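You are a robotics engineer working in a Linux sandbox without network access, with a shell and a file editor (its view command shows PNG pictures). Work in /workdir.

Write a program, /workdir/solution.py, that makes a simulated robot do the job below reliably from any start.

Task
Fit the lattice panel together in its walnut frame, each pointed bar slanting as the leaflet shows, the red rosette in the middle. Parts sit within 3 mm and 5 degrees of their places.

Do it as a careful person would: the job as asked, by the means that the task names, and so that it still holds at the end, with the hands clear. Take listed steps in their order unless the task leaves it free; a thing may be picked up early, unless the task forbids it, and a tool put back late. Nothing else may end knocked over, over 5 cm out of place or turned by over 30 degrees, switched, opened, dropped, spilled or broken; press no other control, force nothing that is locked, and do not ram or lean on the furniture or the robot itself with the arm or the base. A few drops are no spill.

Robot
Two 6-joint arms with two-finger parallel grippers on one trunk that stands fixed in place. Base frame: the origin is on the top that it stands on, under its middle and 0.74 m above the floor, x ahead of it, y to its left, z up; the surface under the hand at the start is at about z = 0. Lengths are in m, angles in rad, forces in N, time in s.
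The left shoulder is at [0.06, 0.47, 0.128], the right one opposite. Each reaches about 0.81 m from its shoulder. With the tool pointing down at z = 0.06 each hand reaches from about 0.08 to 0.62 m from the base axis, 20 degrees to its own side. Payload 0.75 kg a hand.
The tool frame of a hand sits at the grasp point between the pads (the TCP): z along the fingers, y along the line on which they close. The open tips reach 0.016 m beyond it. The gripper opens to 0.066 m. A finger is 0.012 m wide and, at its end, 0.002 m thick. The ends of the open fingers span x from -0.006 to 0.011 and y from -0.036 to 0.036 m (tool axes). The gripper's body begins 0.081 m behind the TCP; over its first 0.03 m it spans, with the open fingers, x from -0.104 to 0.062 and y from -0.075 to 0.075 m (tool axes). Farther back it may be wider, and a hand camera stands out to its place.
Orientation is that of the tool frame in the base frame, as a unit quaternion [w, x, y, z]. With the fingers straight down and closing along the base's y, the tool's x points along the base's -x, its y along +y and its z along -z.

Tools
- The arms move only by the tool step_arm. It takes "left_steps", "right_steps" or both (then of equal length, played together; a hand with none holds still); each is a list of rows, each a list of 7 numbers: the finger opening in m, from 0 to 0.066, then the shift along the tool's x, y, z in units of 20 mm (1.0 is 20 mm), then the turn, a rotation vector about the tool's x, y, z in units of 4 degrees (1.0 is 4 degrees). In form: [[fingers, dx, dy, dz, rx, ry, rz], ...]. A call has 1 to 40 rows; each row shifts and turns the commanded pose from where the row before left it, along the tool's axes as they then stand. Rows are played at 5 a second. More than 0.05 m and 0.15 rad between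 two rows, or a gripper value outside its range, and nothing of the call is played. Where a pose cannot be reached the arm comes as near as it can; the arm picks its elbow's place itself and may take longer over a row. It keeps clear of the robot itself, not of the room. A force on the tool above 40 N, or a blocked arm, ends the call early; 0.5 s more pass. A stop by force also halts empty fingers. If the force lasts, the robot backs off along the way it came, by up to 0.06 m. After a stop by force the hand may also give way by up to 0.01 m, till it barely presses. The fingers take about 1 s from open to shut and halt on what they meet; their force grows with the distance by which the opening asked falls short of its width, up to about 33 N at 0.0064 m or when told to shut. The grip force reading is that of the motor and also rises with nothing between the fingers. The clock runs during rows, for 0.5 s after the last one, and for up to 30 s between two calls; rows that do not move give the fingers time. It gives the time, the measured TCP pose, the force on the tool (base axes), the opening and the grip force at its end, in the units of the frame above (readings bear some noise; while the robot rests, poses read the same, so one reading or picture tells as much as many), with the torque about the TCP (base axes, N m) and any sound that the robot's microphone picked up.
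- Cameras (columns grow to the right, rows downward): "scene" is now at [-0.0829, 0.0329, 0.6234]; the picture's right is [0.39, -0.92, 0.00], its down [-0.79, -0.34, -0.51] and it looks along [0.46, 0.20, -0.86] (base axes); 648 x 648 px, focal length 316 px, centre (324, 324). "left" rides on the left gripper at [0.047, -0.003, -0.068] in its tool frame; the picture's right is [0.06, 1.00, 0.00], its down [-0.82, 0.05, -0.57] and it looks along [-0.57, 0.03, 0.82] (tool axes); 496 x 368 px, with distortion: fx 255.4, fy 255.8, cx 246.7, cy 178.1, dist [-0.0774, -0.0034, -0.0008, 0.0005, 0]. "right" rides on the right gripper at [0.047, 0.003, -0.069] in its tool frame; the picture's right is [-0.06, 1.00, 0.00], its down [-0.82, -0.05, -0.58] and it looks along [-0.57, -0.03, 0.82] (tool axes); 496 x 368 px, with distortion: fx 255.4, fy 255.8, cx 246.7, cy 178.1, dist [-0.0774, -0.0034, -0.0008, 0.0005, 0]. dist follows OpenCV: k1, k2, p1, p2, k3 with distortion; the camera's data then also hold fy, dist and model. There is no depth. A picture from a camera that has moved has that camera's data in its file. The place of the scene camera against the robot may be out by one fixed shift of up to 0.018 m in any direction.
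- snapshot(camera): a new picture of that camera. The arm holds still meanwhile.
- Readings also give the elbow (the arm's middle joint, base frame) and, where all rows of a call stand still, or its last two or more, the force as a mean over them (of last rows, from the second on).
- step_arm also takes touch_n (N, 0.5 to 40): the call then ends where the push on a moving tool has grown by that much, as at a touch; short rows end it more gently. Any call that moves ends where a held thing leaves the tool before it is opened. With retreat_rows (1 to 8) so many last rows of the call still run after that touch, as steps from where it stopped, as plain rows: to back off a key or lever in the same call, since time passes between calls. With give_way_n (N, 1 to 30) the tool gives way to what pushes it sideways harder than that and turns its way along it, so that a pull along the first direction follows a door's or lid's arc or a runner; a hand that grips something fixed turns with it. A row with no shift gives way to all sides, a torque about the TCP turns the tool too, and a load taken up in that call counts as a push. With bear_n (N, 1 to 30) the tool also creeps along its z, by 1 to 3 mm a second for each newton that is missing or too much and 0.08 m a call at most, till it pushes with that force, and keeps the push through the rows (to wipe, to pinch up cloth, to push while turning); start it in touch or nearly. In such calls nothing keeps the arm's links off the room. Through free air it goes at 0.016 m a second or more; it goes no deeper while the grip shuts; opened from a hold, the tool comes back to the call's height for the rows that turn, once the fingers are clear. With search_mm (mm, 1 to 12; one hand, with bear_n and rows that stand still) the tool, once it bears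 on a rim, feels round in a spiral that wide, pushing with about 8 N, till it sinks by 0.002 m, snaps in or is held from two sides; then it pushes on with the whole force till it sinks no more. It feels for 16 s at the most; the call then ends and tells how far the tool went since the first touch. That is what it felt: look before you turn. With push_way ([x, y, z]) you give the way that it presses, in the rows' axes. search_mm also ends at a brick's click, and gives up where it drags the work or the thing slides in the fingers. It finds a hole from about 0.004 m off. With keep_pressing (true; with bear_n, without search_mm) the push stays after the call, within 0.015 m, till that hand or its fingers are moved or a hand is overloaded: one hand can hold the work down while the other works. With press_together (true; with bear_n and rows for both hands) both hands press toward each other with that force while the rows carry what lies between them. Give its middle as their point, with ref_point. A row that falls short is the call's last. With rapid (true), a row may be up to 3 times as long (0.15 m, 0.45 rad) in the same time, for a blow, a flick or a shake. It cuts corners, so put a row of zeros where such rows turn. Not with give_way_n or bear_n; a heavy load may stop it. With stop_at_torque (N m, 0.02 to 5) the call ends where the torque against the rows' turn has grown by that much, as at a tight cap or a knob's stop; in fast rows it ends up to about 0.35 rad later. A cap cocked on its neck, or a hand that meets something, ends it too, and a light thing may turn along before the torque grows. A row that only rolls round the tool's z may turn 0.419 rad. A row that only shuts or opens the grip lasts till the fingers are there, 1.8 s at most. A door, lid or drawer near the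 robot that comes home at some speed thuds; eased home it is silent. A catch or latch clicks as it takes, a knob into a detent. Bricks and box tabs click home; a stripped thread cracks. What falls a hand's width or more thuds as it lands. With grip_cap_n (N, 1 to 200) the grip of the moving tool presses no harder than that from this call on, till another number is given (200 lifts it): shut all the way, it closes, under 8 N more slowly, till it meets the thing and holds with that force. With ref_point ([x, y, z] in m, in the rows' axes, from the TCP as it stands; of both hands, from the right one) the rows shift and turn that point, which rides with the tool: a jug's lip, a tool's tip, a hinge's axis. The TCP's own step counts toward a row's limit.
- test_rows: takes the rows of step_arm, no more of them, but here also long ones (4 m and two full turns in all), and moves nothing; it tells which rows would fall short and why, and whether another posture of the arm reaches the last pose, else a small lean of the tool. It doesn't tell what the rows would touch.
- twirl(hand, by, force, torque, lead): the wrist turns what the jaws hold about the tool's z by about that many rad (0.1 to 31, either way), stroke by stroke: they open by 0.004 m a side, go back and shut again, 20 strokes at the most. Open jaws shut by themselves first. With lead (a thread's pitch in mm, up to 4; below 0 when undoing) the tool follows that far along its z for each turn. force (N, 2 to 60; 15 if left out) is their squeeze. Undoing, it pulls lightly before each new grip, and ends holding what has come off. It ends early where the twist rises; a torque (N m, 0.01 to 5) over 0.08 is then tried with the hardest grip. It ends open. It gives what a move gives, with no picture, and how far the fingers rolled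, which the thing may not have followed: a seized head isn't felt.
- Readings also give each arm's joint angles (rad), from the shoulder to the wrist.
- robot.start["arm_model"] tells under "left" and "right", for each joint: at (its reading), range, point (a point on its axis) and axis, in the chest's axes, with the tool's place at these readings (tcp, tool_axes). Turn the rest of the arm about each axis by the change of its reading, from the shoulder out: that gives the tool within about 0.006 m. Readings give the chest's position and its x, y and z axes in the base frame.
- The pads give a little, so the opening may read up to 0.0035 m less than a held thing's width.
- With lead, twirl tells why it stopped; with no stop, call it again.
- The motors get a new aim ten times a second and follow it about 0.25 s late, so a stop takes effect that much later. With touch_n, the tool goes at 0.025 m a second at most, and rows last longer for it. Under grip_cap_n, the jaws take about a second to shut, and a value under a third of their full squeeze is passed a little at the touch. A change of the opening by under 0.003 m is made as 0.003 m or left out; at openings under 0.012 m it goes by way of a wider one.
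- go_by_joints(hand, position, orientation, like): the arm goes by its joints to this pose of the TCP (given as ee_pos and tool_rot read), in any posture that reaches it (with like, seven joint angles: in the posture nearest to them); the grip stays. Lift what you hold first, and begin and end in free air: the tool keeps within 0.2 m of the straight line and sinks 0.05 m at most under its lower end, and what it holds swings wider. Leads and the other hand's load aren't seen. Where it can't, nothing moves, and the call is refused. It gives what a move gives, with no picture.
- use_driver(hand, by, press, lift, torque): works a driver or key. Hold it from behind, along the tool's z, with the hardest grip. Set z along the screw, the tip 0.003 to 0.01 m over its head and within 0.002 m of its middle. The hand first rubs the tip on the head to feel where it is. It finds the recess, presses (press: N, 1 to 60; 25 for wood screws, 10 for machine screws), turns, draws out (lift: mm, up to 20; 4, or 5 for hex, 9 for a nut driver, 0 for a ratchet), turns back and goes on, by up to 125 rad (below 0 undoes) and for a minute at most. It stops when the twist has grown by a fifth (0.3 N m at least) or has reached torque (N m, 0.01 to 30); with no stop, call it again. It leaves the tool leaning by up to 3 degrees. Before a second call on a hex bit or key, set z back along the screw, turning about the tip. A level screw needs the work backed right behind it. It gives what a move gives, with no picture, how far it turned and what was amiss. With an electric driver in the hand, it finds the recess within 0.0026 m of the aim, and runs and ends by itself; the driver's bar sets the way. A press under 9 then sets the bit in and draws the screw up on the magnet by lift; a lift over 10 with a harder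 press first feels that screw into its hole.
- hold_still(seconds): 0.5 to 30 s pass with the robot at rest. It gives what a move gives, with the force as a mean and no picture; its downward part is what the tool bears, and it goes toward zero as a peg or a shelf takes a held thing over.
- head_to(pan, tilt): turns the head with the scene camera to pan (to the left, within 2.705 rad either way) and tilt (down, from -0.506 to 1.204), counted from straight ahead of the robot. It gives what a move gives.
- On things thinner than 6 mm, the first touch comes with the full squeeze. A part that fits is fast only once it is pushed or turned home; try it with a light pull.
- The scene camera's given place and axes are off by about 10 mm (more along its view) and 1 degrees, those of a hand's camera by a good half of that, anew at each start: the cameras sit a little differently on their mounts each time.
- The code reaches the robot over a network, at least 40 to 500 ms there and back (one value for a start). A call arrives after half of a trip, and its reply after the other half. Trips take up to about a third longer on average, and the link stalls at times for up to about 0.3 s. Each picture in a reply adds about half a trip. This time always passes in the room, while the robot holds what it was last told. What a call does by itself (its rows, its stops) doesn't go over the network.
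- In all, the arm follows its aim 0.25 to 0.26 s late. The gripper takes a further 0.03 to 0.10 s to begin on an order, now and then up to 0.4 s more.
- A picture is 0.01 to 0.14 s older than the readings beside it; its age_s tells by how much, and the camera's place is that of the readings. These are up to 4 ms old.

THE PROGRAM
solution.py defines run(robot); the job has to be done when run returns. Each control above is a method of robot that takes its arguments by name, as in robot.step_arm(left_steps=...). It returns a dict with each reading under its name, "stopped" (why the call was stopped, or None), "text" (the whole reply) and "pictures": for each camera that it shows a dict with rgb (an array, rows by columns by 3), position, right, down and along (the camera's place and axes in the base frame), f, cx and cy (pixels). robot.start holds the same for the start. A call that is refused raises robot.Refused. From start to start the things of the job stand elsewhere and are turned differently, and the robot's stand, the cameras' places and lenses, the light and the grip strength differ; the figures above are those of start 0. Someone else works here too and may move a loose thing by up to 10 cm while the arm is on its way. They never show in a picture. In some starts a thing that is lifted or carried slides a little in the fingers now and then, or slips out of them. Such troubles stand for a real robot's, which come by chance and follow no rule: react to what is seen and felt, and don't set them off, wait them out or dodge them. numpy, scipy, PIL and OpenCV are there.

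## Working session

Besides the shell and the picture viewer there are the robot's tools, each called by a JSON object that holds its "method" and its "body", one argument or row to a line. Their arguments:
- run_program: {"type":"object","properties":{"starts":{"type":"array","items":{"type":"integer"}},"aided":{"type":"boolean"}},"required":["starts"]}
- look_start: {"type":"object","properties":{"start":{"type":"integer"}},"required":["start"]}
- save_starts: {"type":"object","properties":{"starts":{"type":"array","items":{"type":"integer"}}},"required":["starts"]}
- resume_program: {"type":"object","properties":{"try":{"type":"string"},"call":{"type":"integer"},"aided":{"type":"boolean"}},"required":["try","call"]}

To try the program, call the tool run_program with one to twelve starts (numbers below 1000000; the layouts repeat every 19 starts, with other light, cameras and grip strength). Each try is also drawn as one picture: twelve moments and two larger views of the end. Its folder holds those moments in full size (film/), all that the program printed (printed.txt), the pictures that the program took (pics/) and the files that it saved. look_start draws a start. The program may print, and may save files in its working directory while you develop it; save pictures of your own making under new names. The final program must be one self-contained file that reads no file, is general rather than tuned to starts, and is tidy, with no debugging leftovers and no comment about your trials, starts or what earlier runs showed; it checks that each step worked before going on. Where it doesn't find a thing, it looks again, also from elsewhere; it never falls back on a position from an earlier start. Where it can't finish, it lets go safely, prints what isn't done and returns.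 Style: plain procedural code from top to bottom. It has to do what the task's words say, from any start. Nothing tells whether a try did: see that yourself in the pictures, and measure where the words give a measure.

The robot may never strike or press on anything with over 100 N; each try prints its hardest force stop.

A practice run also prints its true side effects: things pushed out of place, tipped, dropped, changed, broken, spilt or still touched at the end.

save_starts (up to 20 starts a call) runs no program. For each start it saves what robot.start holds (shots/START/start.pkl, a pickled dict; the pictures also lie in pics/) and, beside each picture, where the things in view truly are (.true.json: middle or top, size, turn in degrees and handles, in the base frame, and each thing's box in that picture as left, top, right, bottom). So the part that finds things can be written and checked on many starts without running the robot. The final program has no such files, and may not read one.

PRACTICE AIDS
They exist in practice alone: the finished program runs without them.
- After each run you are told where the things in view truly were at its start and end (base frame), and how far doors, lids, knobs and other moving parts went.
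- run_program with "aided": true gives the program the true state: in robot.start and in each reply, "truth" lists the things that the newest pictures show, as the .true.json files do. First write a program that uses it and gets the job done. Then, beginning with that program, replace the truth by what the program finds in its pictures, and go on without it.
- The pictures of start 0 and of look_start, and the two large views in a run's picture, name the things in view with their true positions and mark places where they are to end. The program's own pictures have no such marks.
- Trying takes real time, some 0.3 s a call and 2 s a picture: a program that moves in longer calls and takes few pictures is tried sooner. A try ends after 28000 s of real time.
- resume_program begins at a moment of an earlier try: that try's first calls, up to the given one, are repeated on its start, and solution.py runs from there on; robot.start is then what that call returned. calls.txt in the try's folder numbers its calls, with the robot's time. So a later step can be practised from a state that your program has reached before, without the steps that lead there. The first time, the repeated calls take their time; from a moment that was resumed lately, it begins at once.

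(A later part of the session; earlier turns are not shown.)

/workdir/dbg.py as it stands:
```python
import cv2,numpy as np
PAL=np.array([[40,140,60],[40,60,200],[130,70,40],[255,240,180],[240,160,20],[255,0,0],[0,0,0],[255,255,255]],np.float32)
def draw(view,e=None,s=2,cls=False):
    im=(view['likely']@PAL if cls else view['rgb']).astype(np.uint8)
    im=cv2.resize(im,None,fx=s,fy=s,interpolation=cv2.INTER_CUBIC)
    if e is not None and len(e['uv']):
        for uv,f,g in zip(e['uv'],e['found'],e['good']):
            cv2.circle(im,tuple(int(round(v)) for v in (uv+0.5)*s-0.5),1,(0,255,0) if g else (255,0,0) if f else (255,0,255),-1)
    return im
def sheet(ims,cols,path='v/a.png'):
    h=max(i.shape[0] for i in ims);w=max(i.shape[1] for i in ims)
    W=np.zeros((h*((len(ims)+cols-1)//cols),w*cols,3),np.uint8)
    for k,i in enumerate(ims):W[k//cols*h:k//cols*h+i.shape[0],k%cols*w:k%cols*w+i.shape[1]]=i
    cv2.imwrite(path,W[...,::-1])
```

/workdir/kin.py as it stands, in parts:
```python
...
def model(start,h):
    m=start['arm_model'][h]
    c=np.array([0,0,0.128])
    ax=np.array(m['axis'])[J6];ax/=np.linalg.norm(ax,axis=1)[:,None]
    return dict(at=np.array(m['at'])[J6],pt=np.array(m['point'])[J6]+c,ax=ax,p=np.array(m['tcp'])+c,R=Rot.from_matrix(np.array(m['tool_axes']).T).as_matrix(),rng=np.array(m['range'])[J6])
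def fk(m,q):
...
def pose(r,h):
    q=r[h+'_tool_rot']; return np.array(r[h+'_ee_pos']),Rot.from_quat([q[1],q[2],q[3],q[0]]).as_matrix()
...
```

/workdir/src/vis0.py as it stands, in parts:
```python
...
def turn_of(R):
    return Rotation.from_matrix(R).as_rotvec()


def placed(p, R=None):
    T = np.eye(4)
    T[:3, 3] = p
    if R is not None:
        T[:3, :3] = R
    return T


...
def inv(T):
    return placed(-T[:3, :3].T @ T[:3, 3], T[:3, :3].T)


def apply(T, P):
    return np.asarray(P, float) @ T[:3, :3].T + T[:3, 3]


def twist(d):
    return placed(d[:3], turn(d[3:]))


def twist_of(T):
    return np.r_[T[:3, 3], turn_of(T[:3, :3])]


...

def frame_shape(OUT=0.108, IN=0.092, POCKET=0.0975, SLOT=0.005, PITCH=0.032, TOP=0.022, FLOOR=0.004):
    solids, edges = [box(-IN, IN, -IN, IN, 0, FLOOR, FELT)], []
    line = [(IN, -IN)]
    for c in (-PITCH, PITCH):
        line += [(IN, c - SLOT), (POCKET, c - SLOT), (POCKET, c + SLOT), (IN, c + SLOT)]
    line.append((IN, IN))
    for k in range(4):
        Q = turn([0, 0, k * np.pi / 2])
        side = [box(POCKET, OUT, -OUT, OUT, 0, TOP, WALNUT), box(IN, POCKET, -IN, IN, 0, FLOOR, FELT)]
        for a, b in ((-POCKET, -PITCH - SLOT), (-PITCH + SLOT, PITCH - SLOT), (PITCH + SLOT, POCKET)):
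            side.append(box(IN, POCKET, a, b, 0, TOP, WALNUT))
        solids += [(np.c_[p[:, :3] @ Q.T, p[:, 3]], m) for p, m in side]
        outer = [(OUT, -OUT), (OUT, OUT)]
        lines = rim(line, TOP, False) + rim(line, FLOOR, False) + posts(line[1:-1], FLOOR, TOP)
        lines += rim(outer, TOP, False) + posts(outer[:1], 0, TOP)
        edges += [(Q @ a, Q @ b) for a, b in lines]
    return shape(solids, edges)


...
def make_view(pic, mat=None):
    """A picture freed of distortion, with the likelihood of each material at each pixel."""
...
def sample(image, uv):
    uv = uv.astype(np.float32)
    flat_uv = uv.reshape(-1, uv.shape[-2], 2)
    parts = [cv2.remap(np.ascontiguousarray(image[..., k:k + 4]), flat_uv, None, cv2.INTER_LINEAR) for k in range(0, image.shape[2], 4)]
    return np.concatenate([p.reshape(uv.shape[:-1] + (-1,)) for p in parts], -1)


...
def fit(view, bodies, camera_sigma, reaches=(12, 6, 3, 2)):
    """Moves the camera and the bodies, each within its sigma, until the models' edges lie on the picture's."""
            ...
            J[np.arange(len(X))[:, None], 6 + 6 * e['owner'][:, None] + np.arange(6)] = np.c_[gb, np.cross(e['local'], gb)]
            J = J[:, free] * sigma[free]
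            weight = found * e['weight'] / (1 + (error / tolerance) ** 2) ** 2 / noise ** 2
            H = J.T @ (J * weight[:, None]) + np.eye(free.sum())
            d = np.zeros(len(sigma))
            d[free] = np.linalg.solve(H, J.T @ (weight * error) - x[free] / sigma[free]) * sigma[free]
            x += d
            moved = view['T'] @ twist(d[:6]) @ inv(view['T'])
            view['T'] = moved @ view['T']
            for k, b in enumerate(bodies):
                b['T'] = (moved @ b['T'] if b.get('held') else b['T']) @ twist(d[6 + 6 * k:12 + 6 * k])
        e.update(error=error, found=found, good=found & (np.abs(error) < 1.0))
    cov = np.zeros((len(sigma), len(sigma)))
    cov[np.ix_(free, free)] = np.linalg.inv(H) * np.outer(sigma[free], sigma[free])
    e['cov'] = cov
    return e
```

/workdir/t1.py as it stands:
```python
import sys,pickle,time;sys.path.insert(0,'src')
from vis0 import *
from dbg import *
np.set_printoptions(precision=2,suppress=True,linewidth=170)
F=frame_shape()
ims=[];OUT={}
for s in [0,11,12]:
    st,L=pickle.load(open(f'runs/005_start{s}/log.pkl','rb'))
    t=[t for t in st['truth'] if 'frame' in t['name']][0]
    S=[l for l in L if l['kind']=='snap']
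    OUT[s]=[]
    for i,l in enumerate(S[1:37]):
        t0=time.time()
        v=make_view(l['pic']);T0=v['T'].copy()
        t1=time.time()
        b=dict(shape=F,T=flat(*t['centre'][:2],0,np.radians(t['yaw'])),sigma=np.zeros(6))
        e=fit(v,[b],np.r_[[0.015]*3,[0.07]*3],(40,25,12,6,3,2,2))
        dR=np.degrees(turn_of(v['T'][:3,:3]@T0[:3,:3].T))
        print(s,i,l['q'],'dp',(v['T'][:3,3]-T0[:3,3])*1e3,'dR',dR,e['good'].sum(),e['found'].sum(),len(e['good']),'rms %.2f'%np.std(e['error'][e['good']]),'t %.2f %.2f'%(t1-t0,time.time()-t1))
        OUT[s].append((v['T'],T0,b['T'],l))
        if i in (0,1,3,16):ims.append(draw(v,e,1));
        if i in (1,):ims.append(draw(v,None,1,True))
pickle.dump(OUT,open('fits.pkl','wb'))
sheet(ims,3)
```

View /workdir/v/a.png

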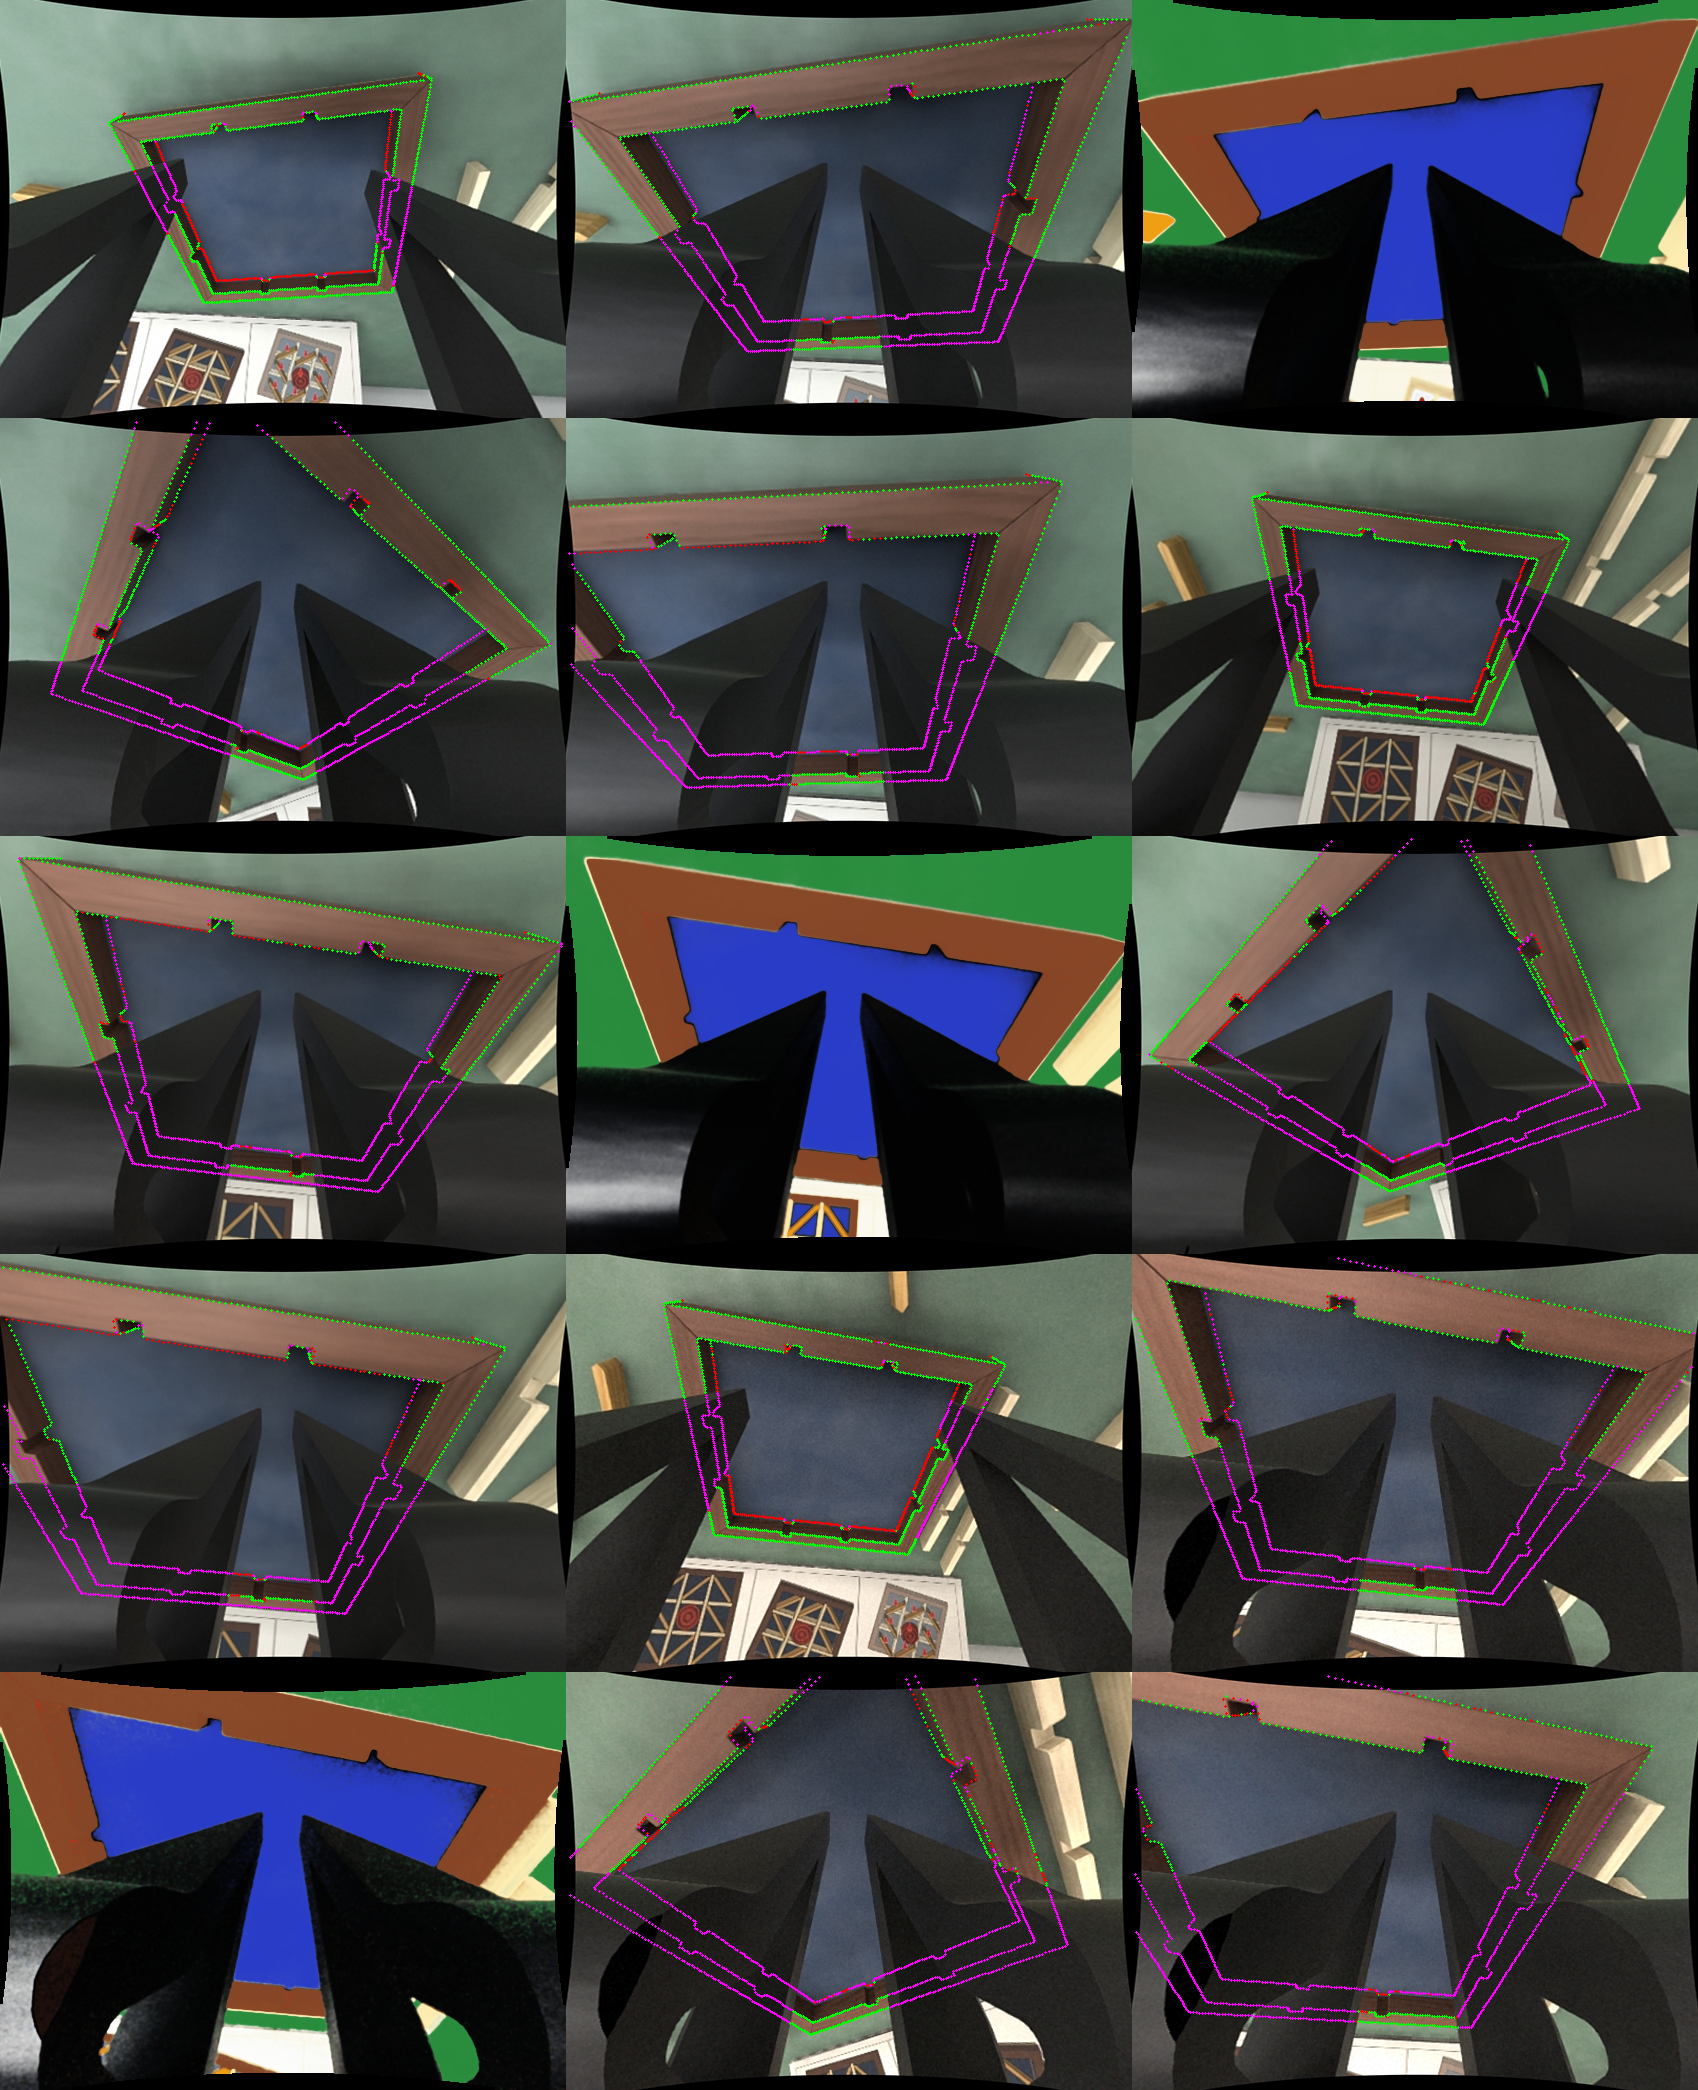

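```bash
cd /workdir; cat > t2.py <<'E'
import sys,pickle,time;sys.path.insert(0,'src')
from vis0 import *
from dbg import *
from scipy.optimize import least_squares
np.set_printoptions(precision=2,suppress=True,linewidth=170)
OUT=pickle.load(open('fits.pkl','rb'))
P=dict(IN=0.092, POCKET=0.098, SLOT=0.005, PITCH=0.032, FLOOR=0.006)
for s in [0,11,12]:
  views=[]
  for T,T0,TF,l in OUT[s][:17]:
    v=make_view(l['pic']);v['T']=inv(TF)@T;views.append(v)
  for it in range(3):
    F=frame_shape(**P);E=np.array(F['edges'],float)
    D=[(np.array(frame_shape(**{**P,k:P[k]+1e-4})['edges'],float)-E)/1e-4 for k in P]
    H=0;G=0;sq=[]
    for v in views:
        b=dict(shape=F,T=np.eye(4),sigma=np.zeros(6))
        e=fit(v,[b],np.r_[[0.015]*3,[0.07]*3],(6,4,3,3))
        Ts=inv(v['T']);X=apply(Ts,e['local'])
        g=v['f']/X[:,2:]*np.c_[e['n'],-(e['n']*X[:,:2]).sum(1)/X[:,2]]
        gb=g@Ts[:3,:3]
        a,bb=E[e['ids'],0],E[e['ids'],1];t=(np.linalg.norm(e['local']-a,axis=1)/np.linalg.norm(bb-a,axis=1))[:,None]
        Jp=np.array([(gb*(d[e['ids'],0]*(1-t)+d[e['ids'],1]*t)).sum(1) for d in D]).T
        # intrinsics: f scale, radial ; bright bias
        uvn=(e['uv']-v['c']);r2=(uvn**2).sum(1)/v['f']**2
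        A=sample(v['rgb'],(e['uv']+2.5*e['n'])[None])[0].mean(1);B=sample(v['rgb'],(e['uv']-2.5*e['n'])[None])[0].mean(1)
        Jp=np.c_[Jp,(uvn*e['n']).sum(1),(uvn*e['n']).sum(1)*r2,np.tanh(np.log((A+1)/(B+1))*2)*1e3]
        Jc=np.c_[g,np.cross(X,g)]
        w=np.sqrt(e['found']*e['weight']/(1+(e['error']/1.0)**2))
        Jp=Jp*w[:,None];Jc=Jc*w[:,None];r=e['error']*w
        Q=np.linalg.qr(Jc)[0];Jp-=Q@(Q.T@Jp);r-=Q@(Q.T@r)
        H=H+Jp.T@Jp;G=G+Jp.T@r;sq+=list(e['error'][e['good']])
    d=np.linalg.solve(H,G)
    for k,x in zip(P,d):P[k]+=x
    print(s,{k:round(float(x)*1e3,2) for k,x in P.items()},d[len(P):]*1e3,np.std(sq))
E
python3 t2.py
```

```text
Traceback (most recent call last):
  File "/workdir/t2.py", line 26, in <module>
    A=sample(v['rgb'],(e['uv']+2.5*e['n'])[None])[0].mean(1);B=sample(v['rgb'],(e['uv']-2.5*e['n'])[None])[0].mean(1)
      ~~~~~~^^^^^^^^^^^^^^^^^^^^^^^^^^^^^^^^^^^^^
  File "/workdir/src/vis0.py", line 193, in sample
    flat_uv = uv.reshape(-1, uv.shape[-2], 2)
ValueError: cannot reshape array of size 0 into shape (0,2)
```

```bash
cd /workdir; python3 - <<'E'
s=open('src/vis0.py').read()
s=s.replace("""            view['T'] = moved @ view['T']
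""","""            view['T'] = view['T'] @ twist(d[:6])
""")
open('src/vis0.py','w').write(s)
E
python3 t1.py >/dev/null; python3 t2.py
```

```text
0 {'IN': 92.34, 'POCKET': 97.32, 'SLOT': 4.57, 'PITCH': 32.1, 'FLOOR': 6.42} [-0.14  1.01 -0.04] 0.39743104879887736
0 {'IN': 92.41, 'POCKET': 97.34, 'SLOT': 4.51, 'PITCH': 32.09, 'FLOOR': 6.38} [-0.2   1.39 -0.06] 0.2441542247363974
0 {'IN': 92.43, 'POCKET': 97.35, 'SLOT': 4.5, 'PITCH': 32.1, 'FLOOR': 6.37} [-0.2   1.44 -0.07] 0.2431411647438595
11 {'IN': 92.46, 'POCKET': 97.38, 'SLOT': 4.52, 'PITCH': 32.1, 'FLOOR': 6.33} [ 0.65  0.63 -0.12] 0.24557013847365372
11 {'IN': 92.47, 'POCKET': 97.38, 'SLOT': 4.52, 'PITCH': 32.1, 'FLOOR': 6.32} [ 0.79  0.57 -0.12] 0.25022556108524335
11 {'IN': 92.47, 'POCKET': 97.39, 'SLOT': 4.53, 'PITCH': 32.1, 'FLOOR': 6.31} [ 0.76  0.63 -0.12] 0.25175578682670713
12 {'IN': 92.43, 'POCKET': 97.38, 'SLOT': 4.53, 'PITCH': 32.08, 'FLOOR': 6.31} [-0.32  1.19 -0.1 ] 0.26065080400137325
12 {'IN': 92.42, 'POCKET': 97.36, 'SLOT': 4.53, 'PITCH': 32.08, 'FLOOR': 6.33} [-0.49  0.94 -0.09] 0.2580968079141195
12 {'IN': 92.41, 'POCKET': 97.35, 'SLOT': 4.53, 'PITCH': 32.07, 'FLOOR': 6.34} [-0.49  0.73 -0.08] 0.25664547778573693
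```

```bash
cd /workdir; python3 - <<'E'
from PIL import Image
W=Image.new('RGB',(1800,1800))
for k,(s,f,x,y) in enumerate([(0,'091',226,195),(0,'097',180,162),(12,'092',280,180),(0,'104',240,168),(0,'101',262,62),(12,'103',228,55),(12,'111',160,125),(0,'097',45,130),(0,'088',40,140)]):
    r=60 if k==8 else 30
    W.paste(Image.open(f'runs/005_start{s}/pics/'+f+'_left.png').crop((x-r,y-r,x+r,y+r)).resize((600,600),Image.BICUBIC),((k%3)*600,(k//3)*600))
W.save('v/a.png')
E
```

```text
(no output)
```

View /workdir/v/a.png

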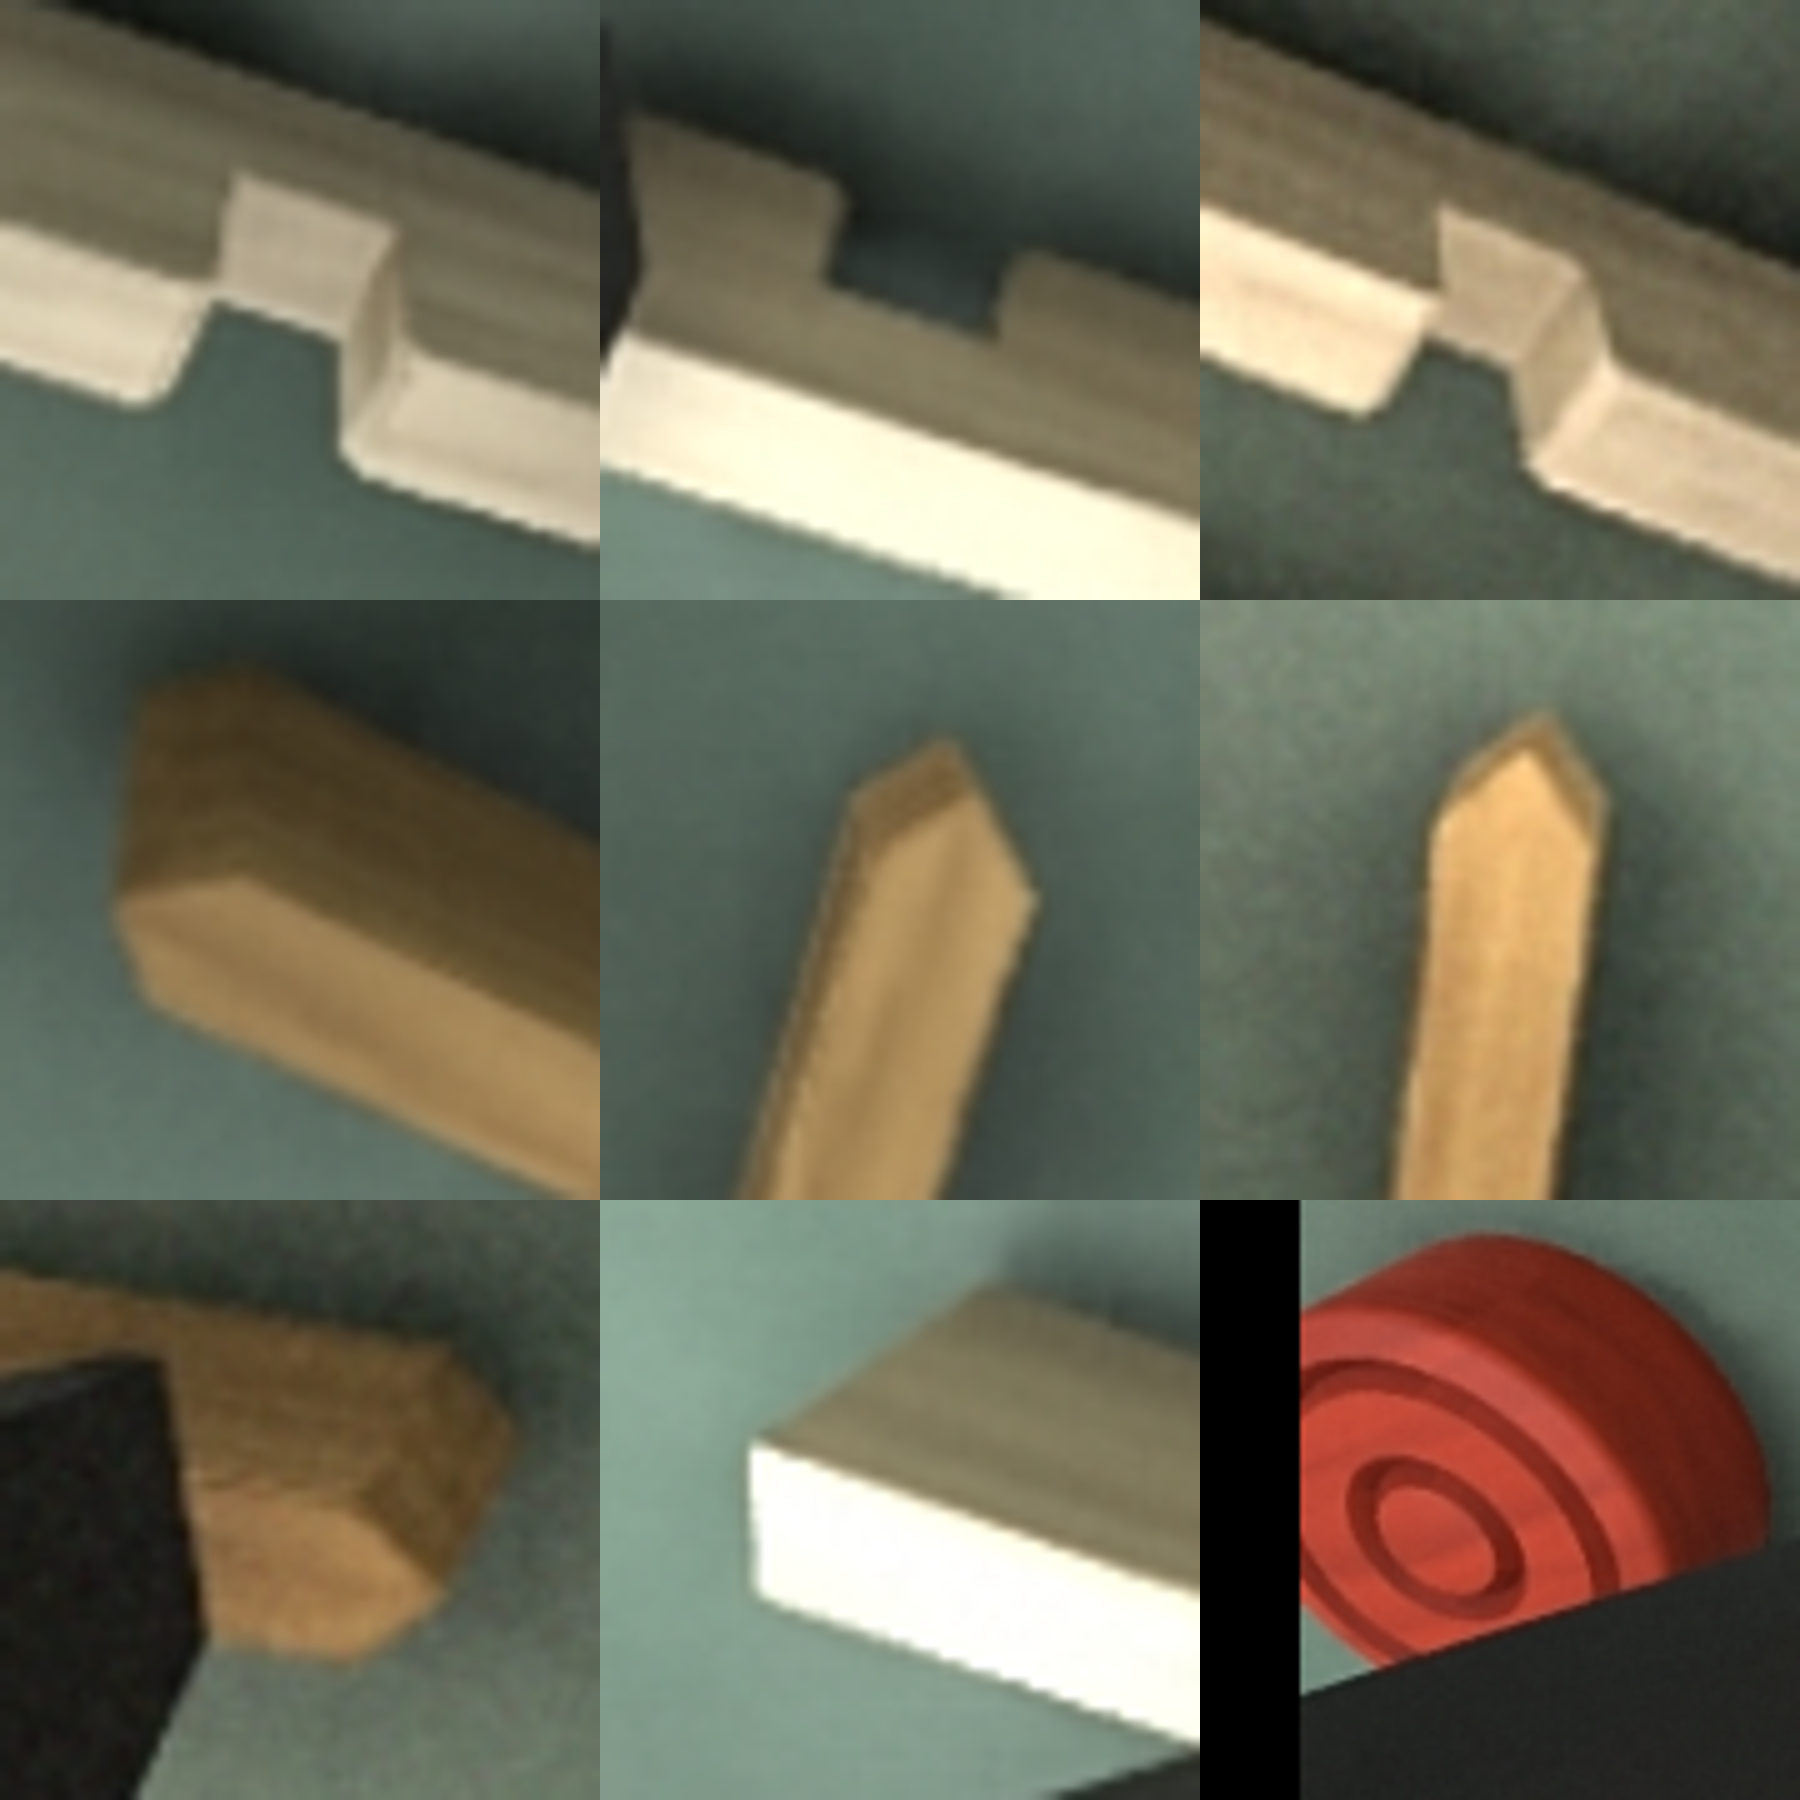

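```bash
cd /workdir; sed -i 's/def frame_shape(OUT=0.108, IN=0.092, POCKET=0.0975, SLOT=0.005, PITCH=0.032, TOP=0.022, FLOOR=0.004)/def frame_shape(OUT=0.1077, IN=0.09215, POCKET=0.0971, SLOT=0.0045, PITCH=0.032, TOP=0.022, FLOOR=0.0063)/' src/vis0.py; python3 t1.py > t1.out; cat > t3.py <<'E'
import sys,pickle,time;sys.path.insert(0,'src')
from vis0 import *
from kin import *
from scipy.optimize import least_squares
np.set_printoptions(precision=2,suppress=True,linewidth=170)
OUT=pickle.load(open('fits.pkl','rb'))
for s in [0,11,12]:
    st,L=pickle.load(open(f'runs/005_start{s}/log.pkl','rb'))
    m=model(st,'left')
    D=[]
    for T,T0,TF,l in OUT[s]:
        p,R=pose(l['r'],'left');M=inv(placed(p,R))@T0
        D.append((l['q'],M,T,placed(p,R),T0))
    M=D[0][1];print('mount',M[:3,3]*1e3,np.degrees(turn_of(M[:3,:3])), np.std([twist_of(inv(M)@d[1]) for d in D],0)*1e3)
    def res(x,idx):
        r=[]
        for i in idx:
            q,_,T,Tr,T0=D[i]
            p0,R0,J=fk(m,q)
            tau=J[2]
            p,R,_=fk(m,q+x[:6]+x[18:24]*tau)
            P=twist(x[12:18])@placed(p,R)@inv(placed(p0,R0))@T0@inv(M)@twist(x[6:12])@M
            r.append(np.r_[(P[:3,3]-T[:3,3])*1e3,np.degrees(turn_of(P[:3,:3]@T[:3,:3].T))])
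        return np.array(r)
    for name,sg in [('offs',np.r_[[0.03]*5,0.06,[0.004]*3,[0.01]*3,[0.001]*3,1e-4,1e-4,0.005,[1e-6]*6]),('flex',np.r_[[0.03]*5,0.06,[0.004]*3,[0.01]*3,[0.001]*3,1e-4,1e-4,0.005,[0.05]*6]),('base',np.r_[[0.03]*5,0.06,[0.004]*3,[0.01]*3,[0.01]*3,.02,.02,0.005,[0.05]*6])]:
        idx=range(17)
        o=least_squares(lambda z:np.r_[(res(z*sg,idx)/[.4,.4,.4,.15,.15,.1]).ravel(),z],np.zeros(24))
        x=o.x*sg
        print(s,name,'dq',np.degrees(x[:6]),'mount',x[6:9]*1e3,np.degrees(x[9:12]),'base',x[12:15]*1e3,np.degrees(x[15:18]),'flex',x[18:],'rms',res(x,idx).std(0))
    print(res(x,range(36)))
E
python3 t3.py
```

```text
mount [ 47.02  -2.76 -67.78] [-28.12 -26.46  83.51] [0.23 0.26 0.2  1.13 1.04 0.82]
0 offs dq [ 0.46 -0.16  0.23  0.82 -1.95 -0.49] mount [1.6  1.28 2.52] [-0.31  0.51 -0.  ] base [-0.69  0.86 -0.2 ] [ 0.   -0.    0.52] flex [-0.  0.  0.  0.  0.  0.] rms [0.22 0.18 0.25 0.03 0.05 0.03]
0 flex dq [ 0.46 -0.11  0.08  0.82 -1.99 -0.5 ] mount [1.61 1.29 2.31] [-0.31  0.51 -0.  ] base [-0.69  0.84 -0.19] [ 0.   -0.    0.52] flex [-0.    0.   -0.01  0.   -0.   -0.  ] rms [0.22 0.18 0.24 0.03 0.06 0.03]
0 base dq [ 0.08 -0.03  0.04  0.9  -1.97 -0.41] mount [1.6  1.09 0.19] [-0.3   0.51 -0.  ] base [-4.09  2.3  -2.8 ] [ 0.04 -0.06  0.03] flex [-0.    0.   -0.01  0.   -0.   -0.  ] rms [0.21 0.16 0.22 0.03 0.05 0.04]
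[[-0.06  0.01  0.16 -0.03  0.03  0.04]
 [ 0.27  0.06 -0.11 -0.02  0.01  0.  ]
 [-0.24 -0.15  0.03  0.05 -0.06  0.04]
 [-0.36 -0.03  0.07  0.   -0.07  0.03]
 [ 0.17 -0.08  0.23  0.02 -0.01 -0.06]
 [ 0.02 -0.21 -0.02  0.02 -0.04 -0.01]
 [ 0.34  0.13 -0.26 -0.03  0.07 -0.02]
 [ 0.16 -0.1   0.16  0.03 -0.02 -0.02]
 [-0.26 -0.12  0.44 -0.01 -0.03 -0.07]
 [-0.2  -0.3  -0.24  0.06 -0.04 -0.03]
 [ 0.3   0.06 -0.28  0.04  0.1   0.01]
 [-0.15  0.23  0.02  0.05 -0.09  0.03]
 [ 0.14  0.18 -0.29 -0.02  0.08  0.02]
 [-0.28  0.2  -0.12  0.01 -0.03  0.06]
 [ 0.06 -0.21 -0.18  0.02  0.05 -0.  ]
 [-0.05  0.22  0.44 -0.05 -0.01 -0.03]
 [ 0.13  0.1  -0.06 -0.03  0.01  0.02]
 [ 0.32 -0.04  0.11  0.    0.01  0.03]
 [ 0.36 -0.1   0.23 -0.03  0.02  0.05]
 [ 0.38  0.11  0.27 -0.02  0.    0.02]
 [ 0.14  0.19  0.25 -0.02  0.03  0.04]
 [ 0.29  0.06 -0.07 -0.08 -0.04  0.03]
 [ 0.46 -0.07 -0.06 -0.03  0.01  0.05]
 [ 0.44 -0.12 -0.06 -0.01 -0.01  0.06]
 [ 0.49 -0.44 -0.01  0.06 -0.01  0.09]
 [ 0.26 -0.34  0.1   0.09 -0.02  0.1 ]
 [ 0.44 -0.25 -0.14  0.05 -0.01  0.09]
 [ 0.25 -0.08 -0.02 -0.06 -0.    0.04]
 [ 0.26 -0.16 -0.06 -0.08 -0.    0.04]
 [ 0.1   0.19  0.23 -0.06  0.01  0.05]
 [ 0.27 -0.03  0.21 -0.04  0.05  0.04]
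 [ 0.27 -0.04  0.39 -0.12 -0.    0.01]
 [ 0.31 -0.1   0.1  -0.06  0.03  0.01]
 [ 0.    0.1  -0.23 -0.04  0.04  0.01]
 [ 0.14  0.14 -0.01 -0.02  0.04  0.03]
 [ 0.32  0.01 -0.08 -0.02  0.04  0.05]]
mount [ 47.05  -2.86 -67.58] [-28.2  -26.35  83.55] [0.32 0.28 0.29 1.42 1.73 1.63]
11 offs dq [-0.8  -0.24  0.61  2.61 -1.34  1.54] mount [-0.51  2.19 -1.  ] [-0.29 -0.91 -0.07] base [-0.37  0.78  0.01] [ 0.   -0.    0.34] flex [ 0.  0. -0.  0.  0.  0.] rms [0.17 0.14 0.24 0.05 0.04 0.02]
11 flex dq [-0.79 -0.06  0.35  2.61 -1.43  1.53] mount [-0.51  2.21 -1.56] [-0.28 -0.92 -0.07] base [-0.4   0.79  0.05] [ 0.   -0.    0.35] flex [ 0.    0.   -0.02  0.   -0.   -0.  ] rms [0.15 0.13 0.23 0.05 0.04 0.02]
11 base dq [-0.91  0.17  0.45  2.68 -1.41  1.71] mount [-0.47  1.87 -1.05] [-0.27 -0.88 -0.06] base [-1.11  1.71  1.73] [-0.21 -0.27  0.03] flex [ 0.    0.   -0.01 -0.   -0.   -0.  ] rms [0.16 0.12 0.2  0.04 0.03 0.02]
[[ 0.04 -0.01 -0.12  0.04 -0.    0.01]
 [-0.1   0.04 -0.14 -0.01  0.01  0.  ]
 [-0.1  -0.15 -0.05  0.04 -0.05 -0.  ]
 [-0.2   0.2   0.02 -0.03 -0.03  0.01]
 [-0.09 -0.02  0.11  0.03 -0.03 -0.01]
 [-0.   -0.15  0.03  0.04 -0.05 -0.  ]
 [ 0.22  0.03 -0.12  0.    0.05 -0.02]
 [ 0.2  -0.08 -0.21 -0.04  0.    0.05]
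 [-0.15 -0.14  0.1   0.01 -0.03  0.  ]
 [ 0.01 -0.04  0.05  0.07  0.   -0.05]
 [-0.03  0.06 -0.34  0.04  0.   -0.02]
 [ 0.23  0.04  0.26 -0.03 -0.02  0.01]
 [ 0.12  0.01 -0.29  0.    0.05 -0.03]
 [-0.39 -0.25  0.32  0.05  0.01  0.03]
 [ 0.1   0.23  0.41 -0.08  0.02  0.02]
 [-0.08  0.09  0.09 -0.   -0.03 -0.02]
 [ 0.22  0.14 -0.13 -0.02 -0.01  0.01]
 [-0.08  0.27 -0.13 -0.03  0.    0.  ]
 [ 0.25  0.02  0.18 -0.03 -0.   -0.03]
 [ 0.06  0.12  0.07 -0.04 -0.01 -0.01]
 [ 0.13  0.11  0.14 -0.03 -0.03  0.01]
 [-0.14  0.12  0.14 -0.03 -0.03  0.01]
 [-0.01  0.17  0.1  -0.05 -0.03 -0.02]
 [ 0.1  -0.11  0.18 -0.04 -0.04  0.01]
 [ 0.22 -0.06  0.22 -0.04 -0.05  0.  ]
 [ 0.14 -0.11  0.13 -0.03 -0.05  0.02]
 [ 0.16  0.04  0.2  -0.03 -0.06  0.  ]
 [-0.05  0.09 -0.08  0.01 -0.03  0.01]
 [ 0.11  0.16 -0.08 -0.02 -0.01  0.01]
 [ 0.01  0.1   0.02 -0.03 -0.04 -0.  ]
 [ 0.09  0.21  0.04 -0.01 -0.02  0.01]
 [ 0.2   0.34  0.05 -0.02 -0.01 -0.  ]
 [ 0.14  0.1  -0.07  0.01 -0.02  0.01]
 [ 0.16  0.38  0.01 -0.02  0.    0.01]
 [ 0.01  0.39 -0.24 -0.03 -0.01 -0.02]
 [ 0.03  0.37 -0.21 -0.02 -0.02 -0.02]]
mount [ 47.08  -3.12 -67.78] [-28.04 -26.3   83.53] [0.22 0.25 0.35 1.39 1.3  1.65]
12 offs dq [-0.05  0.13 -0.11 -0.07  0.27  6.1 ] mount [-7.73  0.7   4.68] [-0.   -0.23 -0.19] base [ 0.07  0.11 -0.32] [ 0.   -0.   -0.04] flex [-0. -0. -0.  0.  0.  0.] rms [0.2  0.19 0.31 0.04 0.06 0.08]
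12 flex dq [-0.06  0.23 -0.62 -0.07  0.17  6.09] mount [-7.7   0.72  4.19] [-0.   -0.22 -0.18] base [ 0.07  0.03 -0.3 ] [ 0.   -0.   -0.04] flex [ 0.    0.   -0.04 -0.   -0.01 -0.  ] rms [0.19 0.2  0.26 0.04 0.06 0.08]
12 base dq [-0.05  0.21 -0.57  0.12  0.24  6.01] mount [-7.72  0.67  0.49] [ 0.02 -0.21 -0.18] base [ 1.12  0.3  -5.01] [ 0.05 -0.2  -0.01] flex [-0.    0.   -0.03 -0.   -0.   -0.  ] rms [0.14 0.17 0.23 0.04 0.06 0.07]
[[-0.01 -0.28 -0.27  0.04  0.06  0.06]
 [ 0.11 -0.07 -0.46  0.02  0.04  0.01]
 [-0.2   0.24  0.23 -0.01  0.02 -0.06]
 [-0.05 -0.18 -0.33  0.05 -0.06 -0.04]
 [ 0.05  0.01  0.46  0.   -0.04 -0.07]
 [ 0.15 -0.11 -0.07 -0.03 -0.05  0.01]
 [ 0.04 -0.16  0.05 -0.01  0.06 -0.08]
 [-0.19  0.11  0.01 -0.04 -0.07  0.04]
 [-0.12  0.3  -0.07 -0.02  0.04 -0.  ]
 [-0.14 -0.1  -0.33  0.04  0.02 -0.03]
 [ 0.31 -0.2   0.2   0.04  0.08 -0.03]
 [-0.05 -0.01  0.14 -0.01 -0.01  0.06]
 [ 0.23 -0.12  0.09  0.01  0.05 -0.03]
 [-0.14  0.12  0.06 -0.02  0.04  0.04]
 [ 0.09  0.27  0.05 -0.03  0.07 -0.03]
 [-0.   -0.02  0.01 -0.07 -0.14  0.2 ]
 [-0.08  0.2   0.22 -0.07 -0.01 -0.05]
 [ 0.22  0.14  0.1  -0.07 -0.03 -0.01]
 [ 0.12  0.16  0.12 -0.07 -0.04 -0.05]
 [ 0.26 -0.05  0.24 -0.06  0.   -0.03]
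 [ 0.32 -0.18  0.07  0.06 -0.03 -0.04]
 [ 0.38 -0.78  0.19  0.14 -0.04  0.  ]
 [ 0.32 -0.28  0.2   0.23  0.1   0.01]
 [ 0.58 -0.95  0.38  0.15 -0.02  0.01]
 [ 0.7  -0.59 -0.04  0.05 -0.11  0.  ]
 [ 0.49 -0.59  0.21  0.14 -0.02  0.02]
 [ 0.49 -0.62  0.2   0.15 -0.01  0.01]
 [ 0.89 -0.61  0.22  0.2  -0.19 -0.03]
 [ 0.39 -0.37  0.08  0.12 -0.04 -0.01]
 [ 0.51 -0.46  0.65  0.   -0.07  0.01]
 [ 0.5  -0.2   0.58 -0.06 -0.08  0.05]
 [ 0.18 -0.21  0.37 -0.12 -0.04 -0.  ]
 [ 0.37  0.08  0.37 -0.1   0.02  0.12]
 [ 0.1   0.12  0.28 -0.05 -0.04 -0.  ]
 [ 0.14  0.09  0.09 -0.06 -0.02  0.01]
 [-0.03  0.1   0.2   0.01  0.    0.01]]
```

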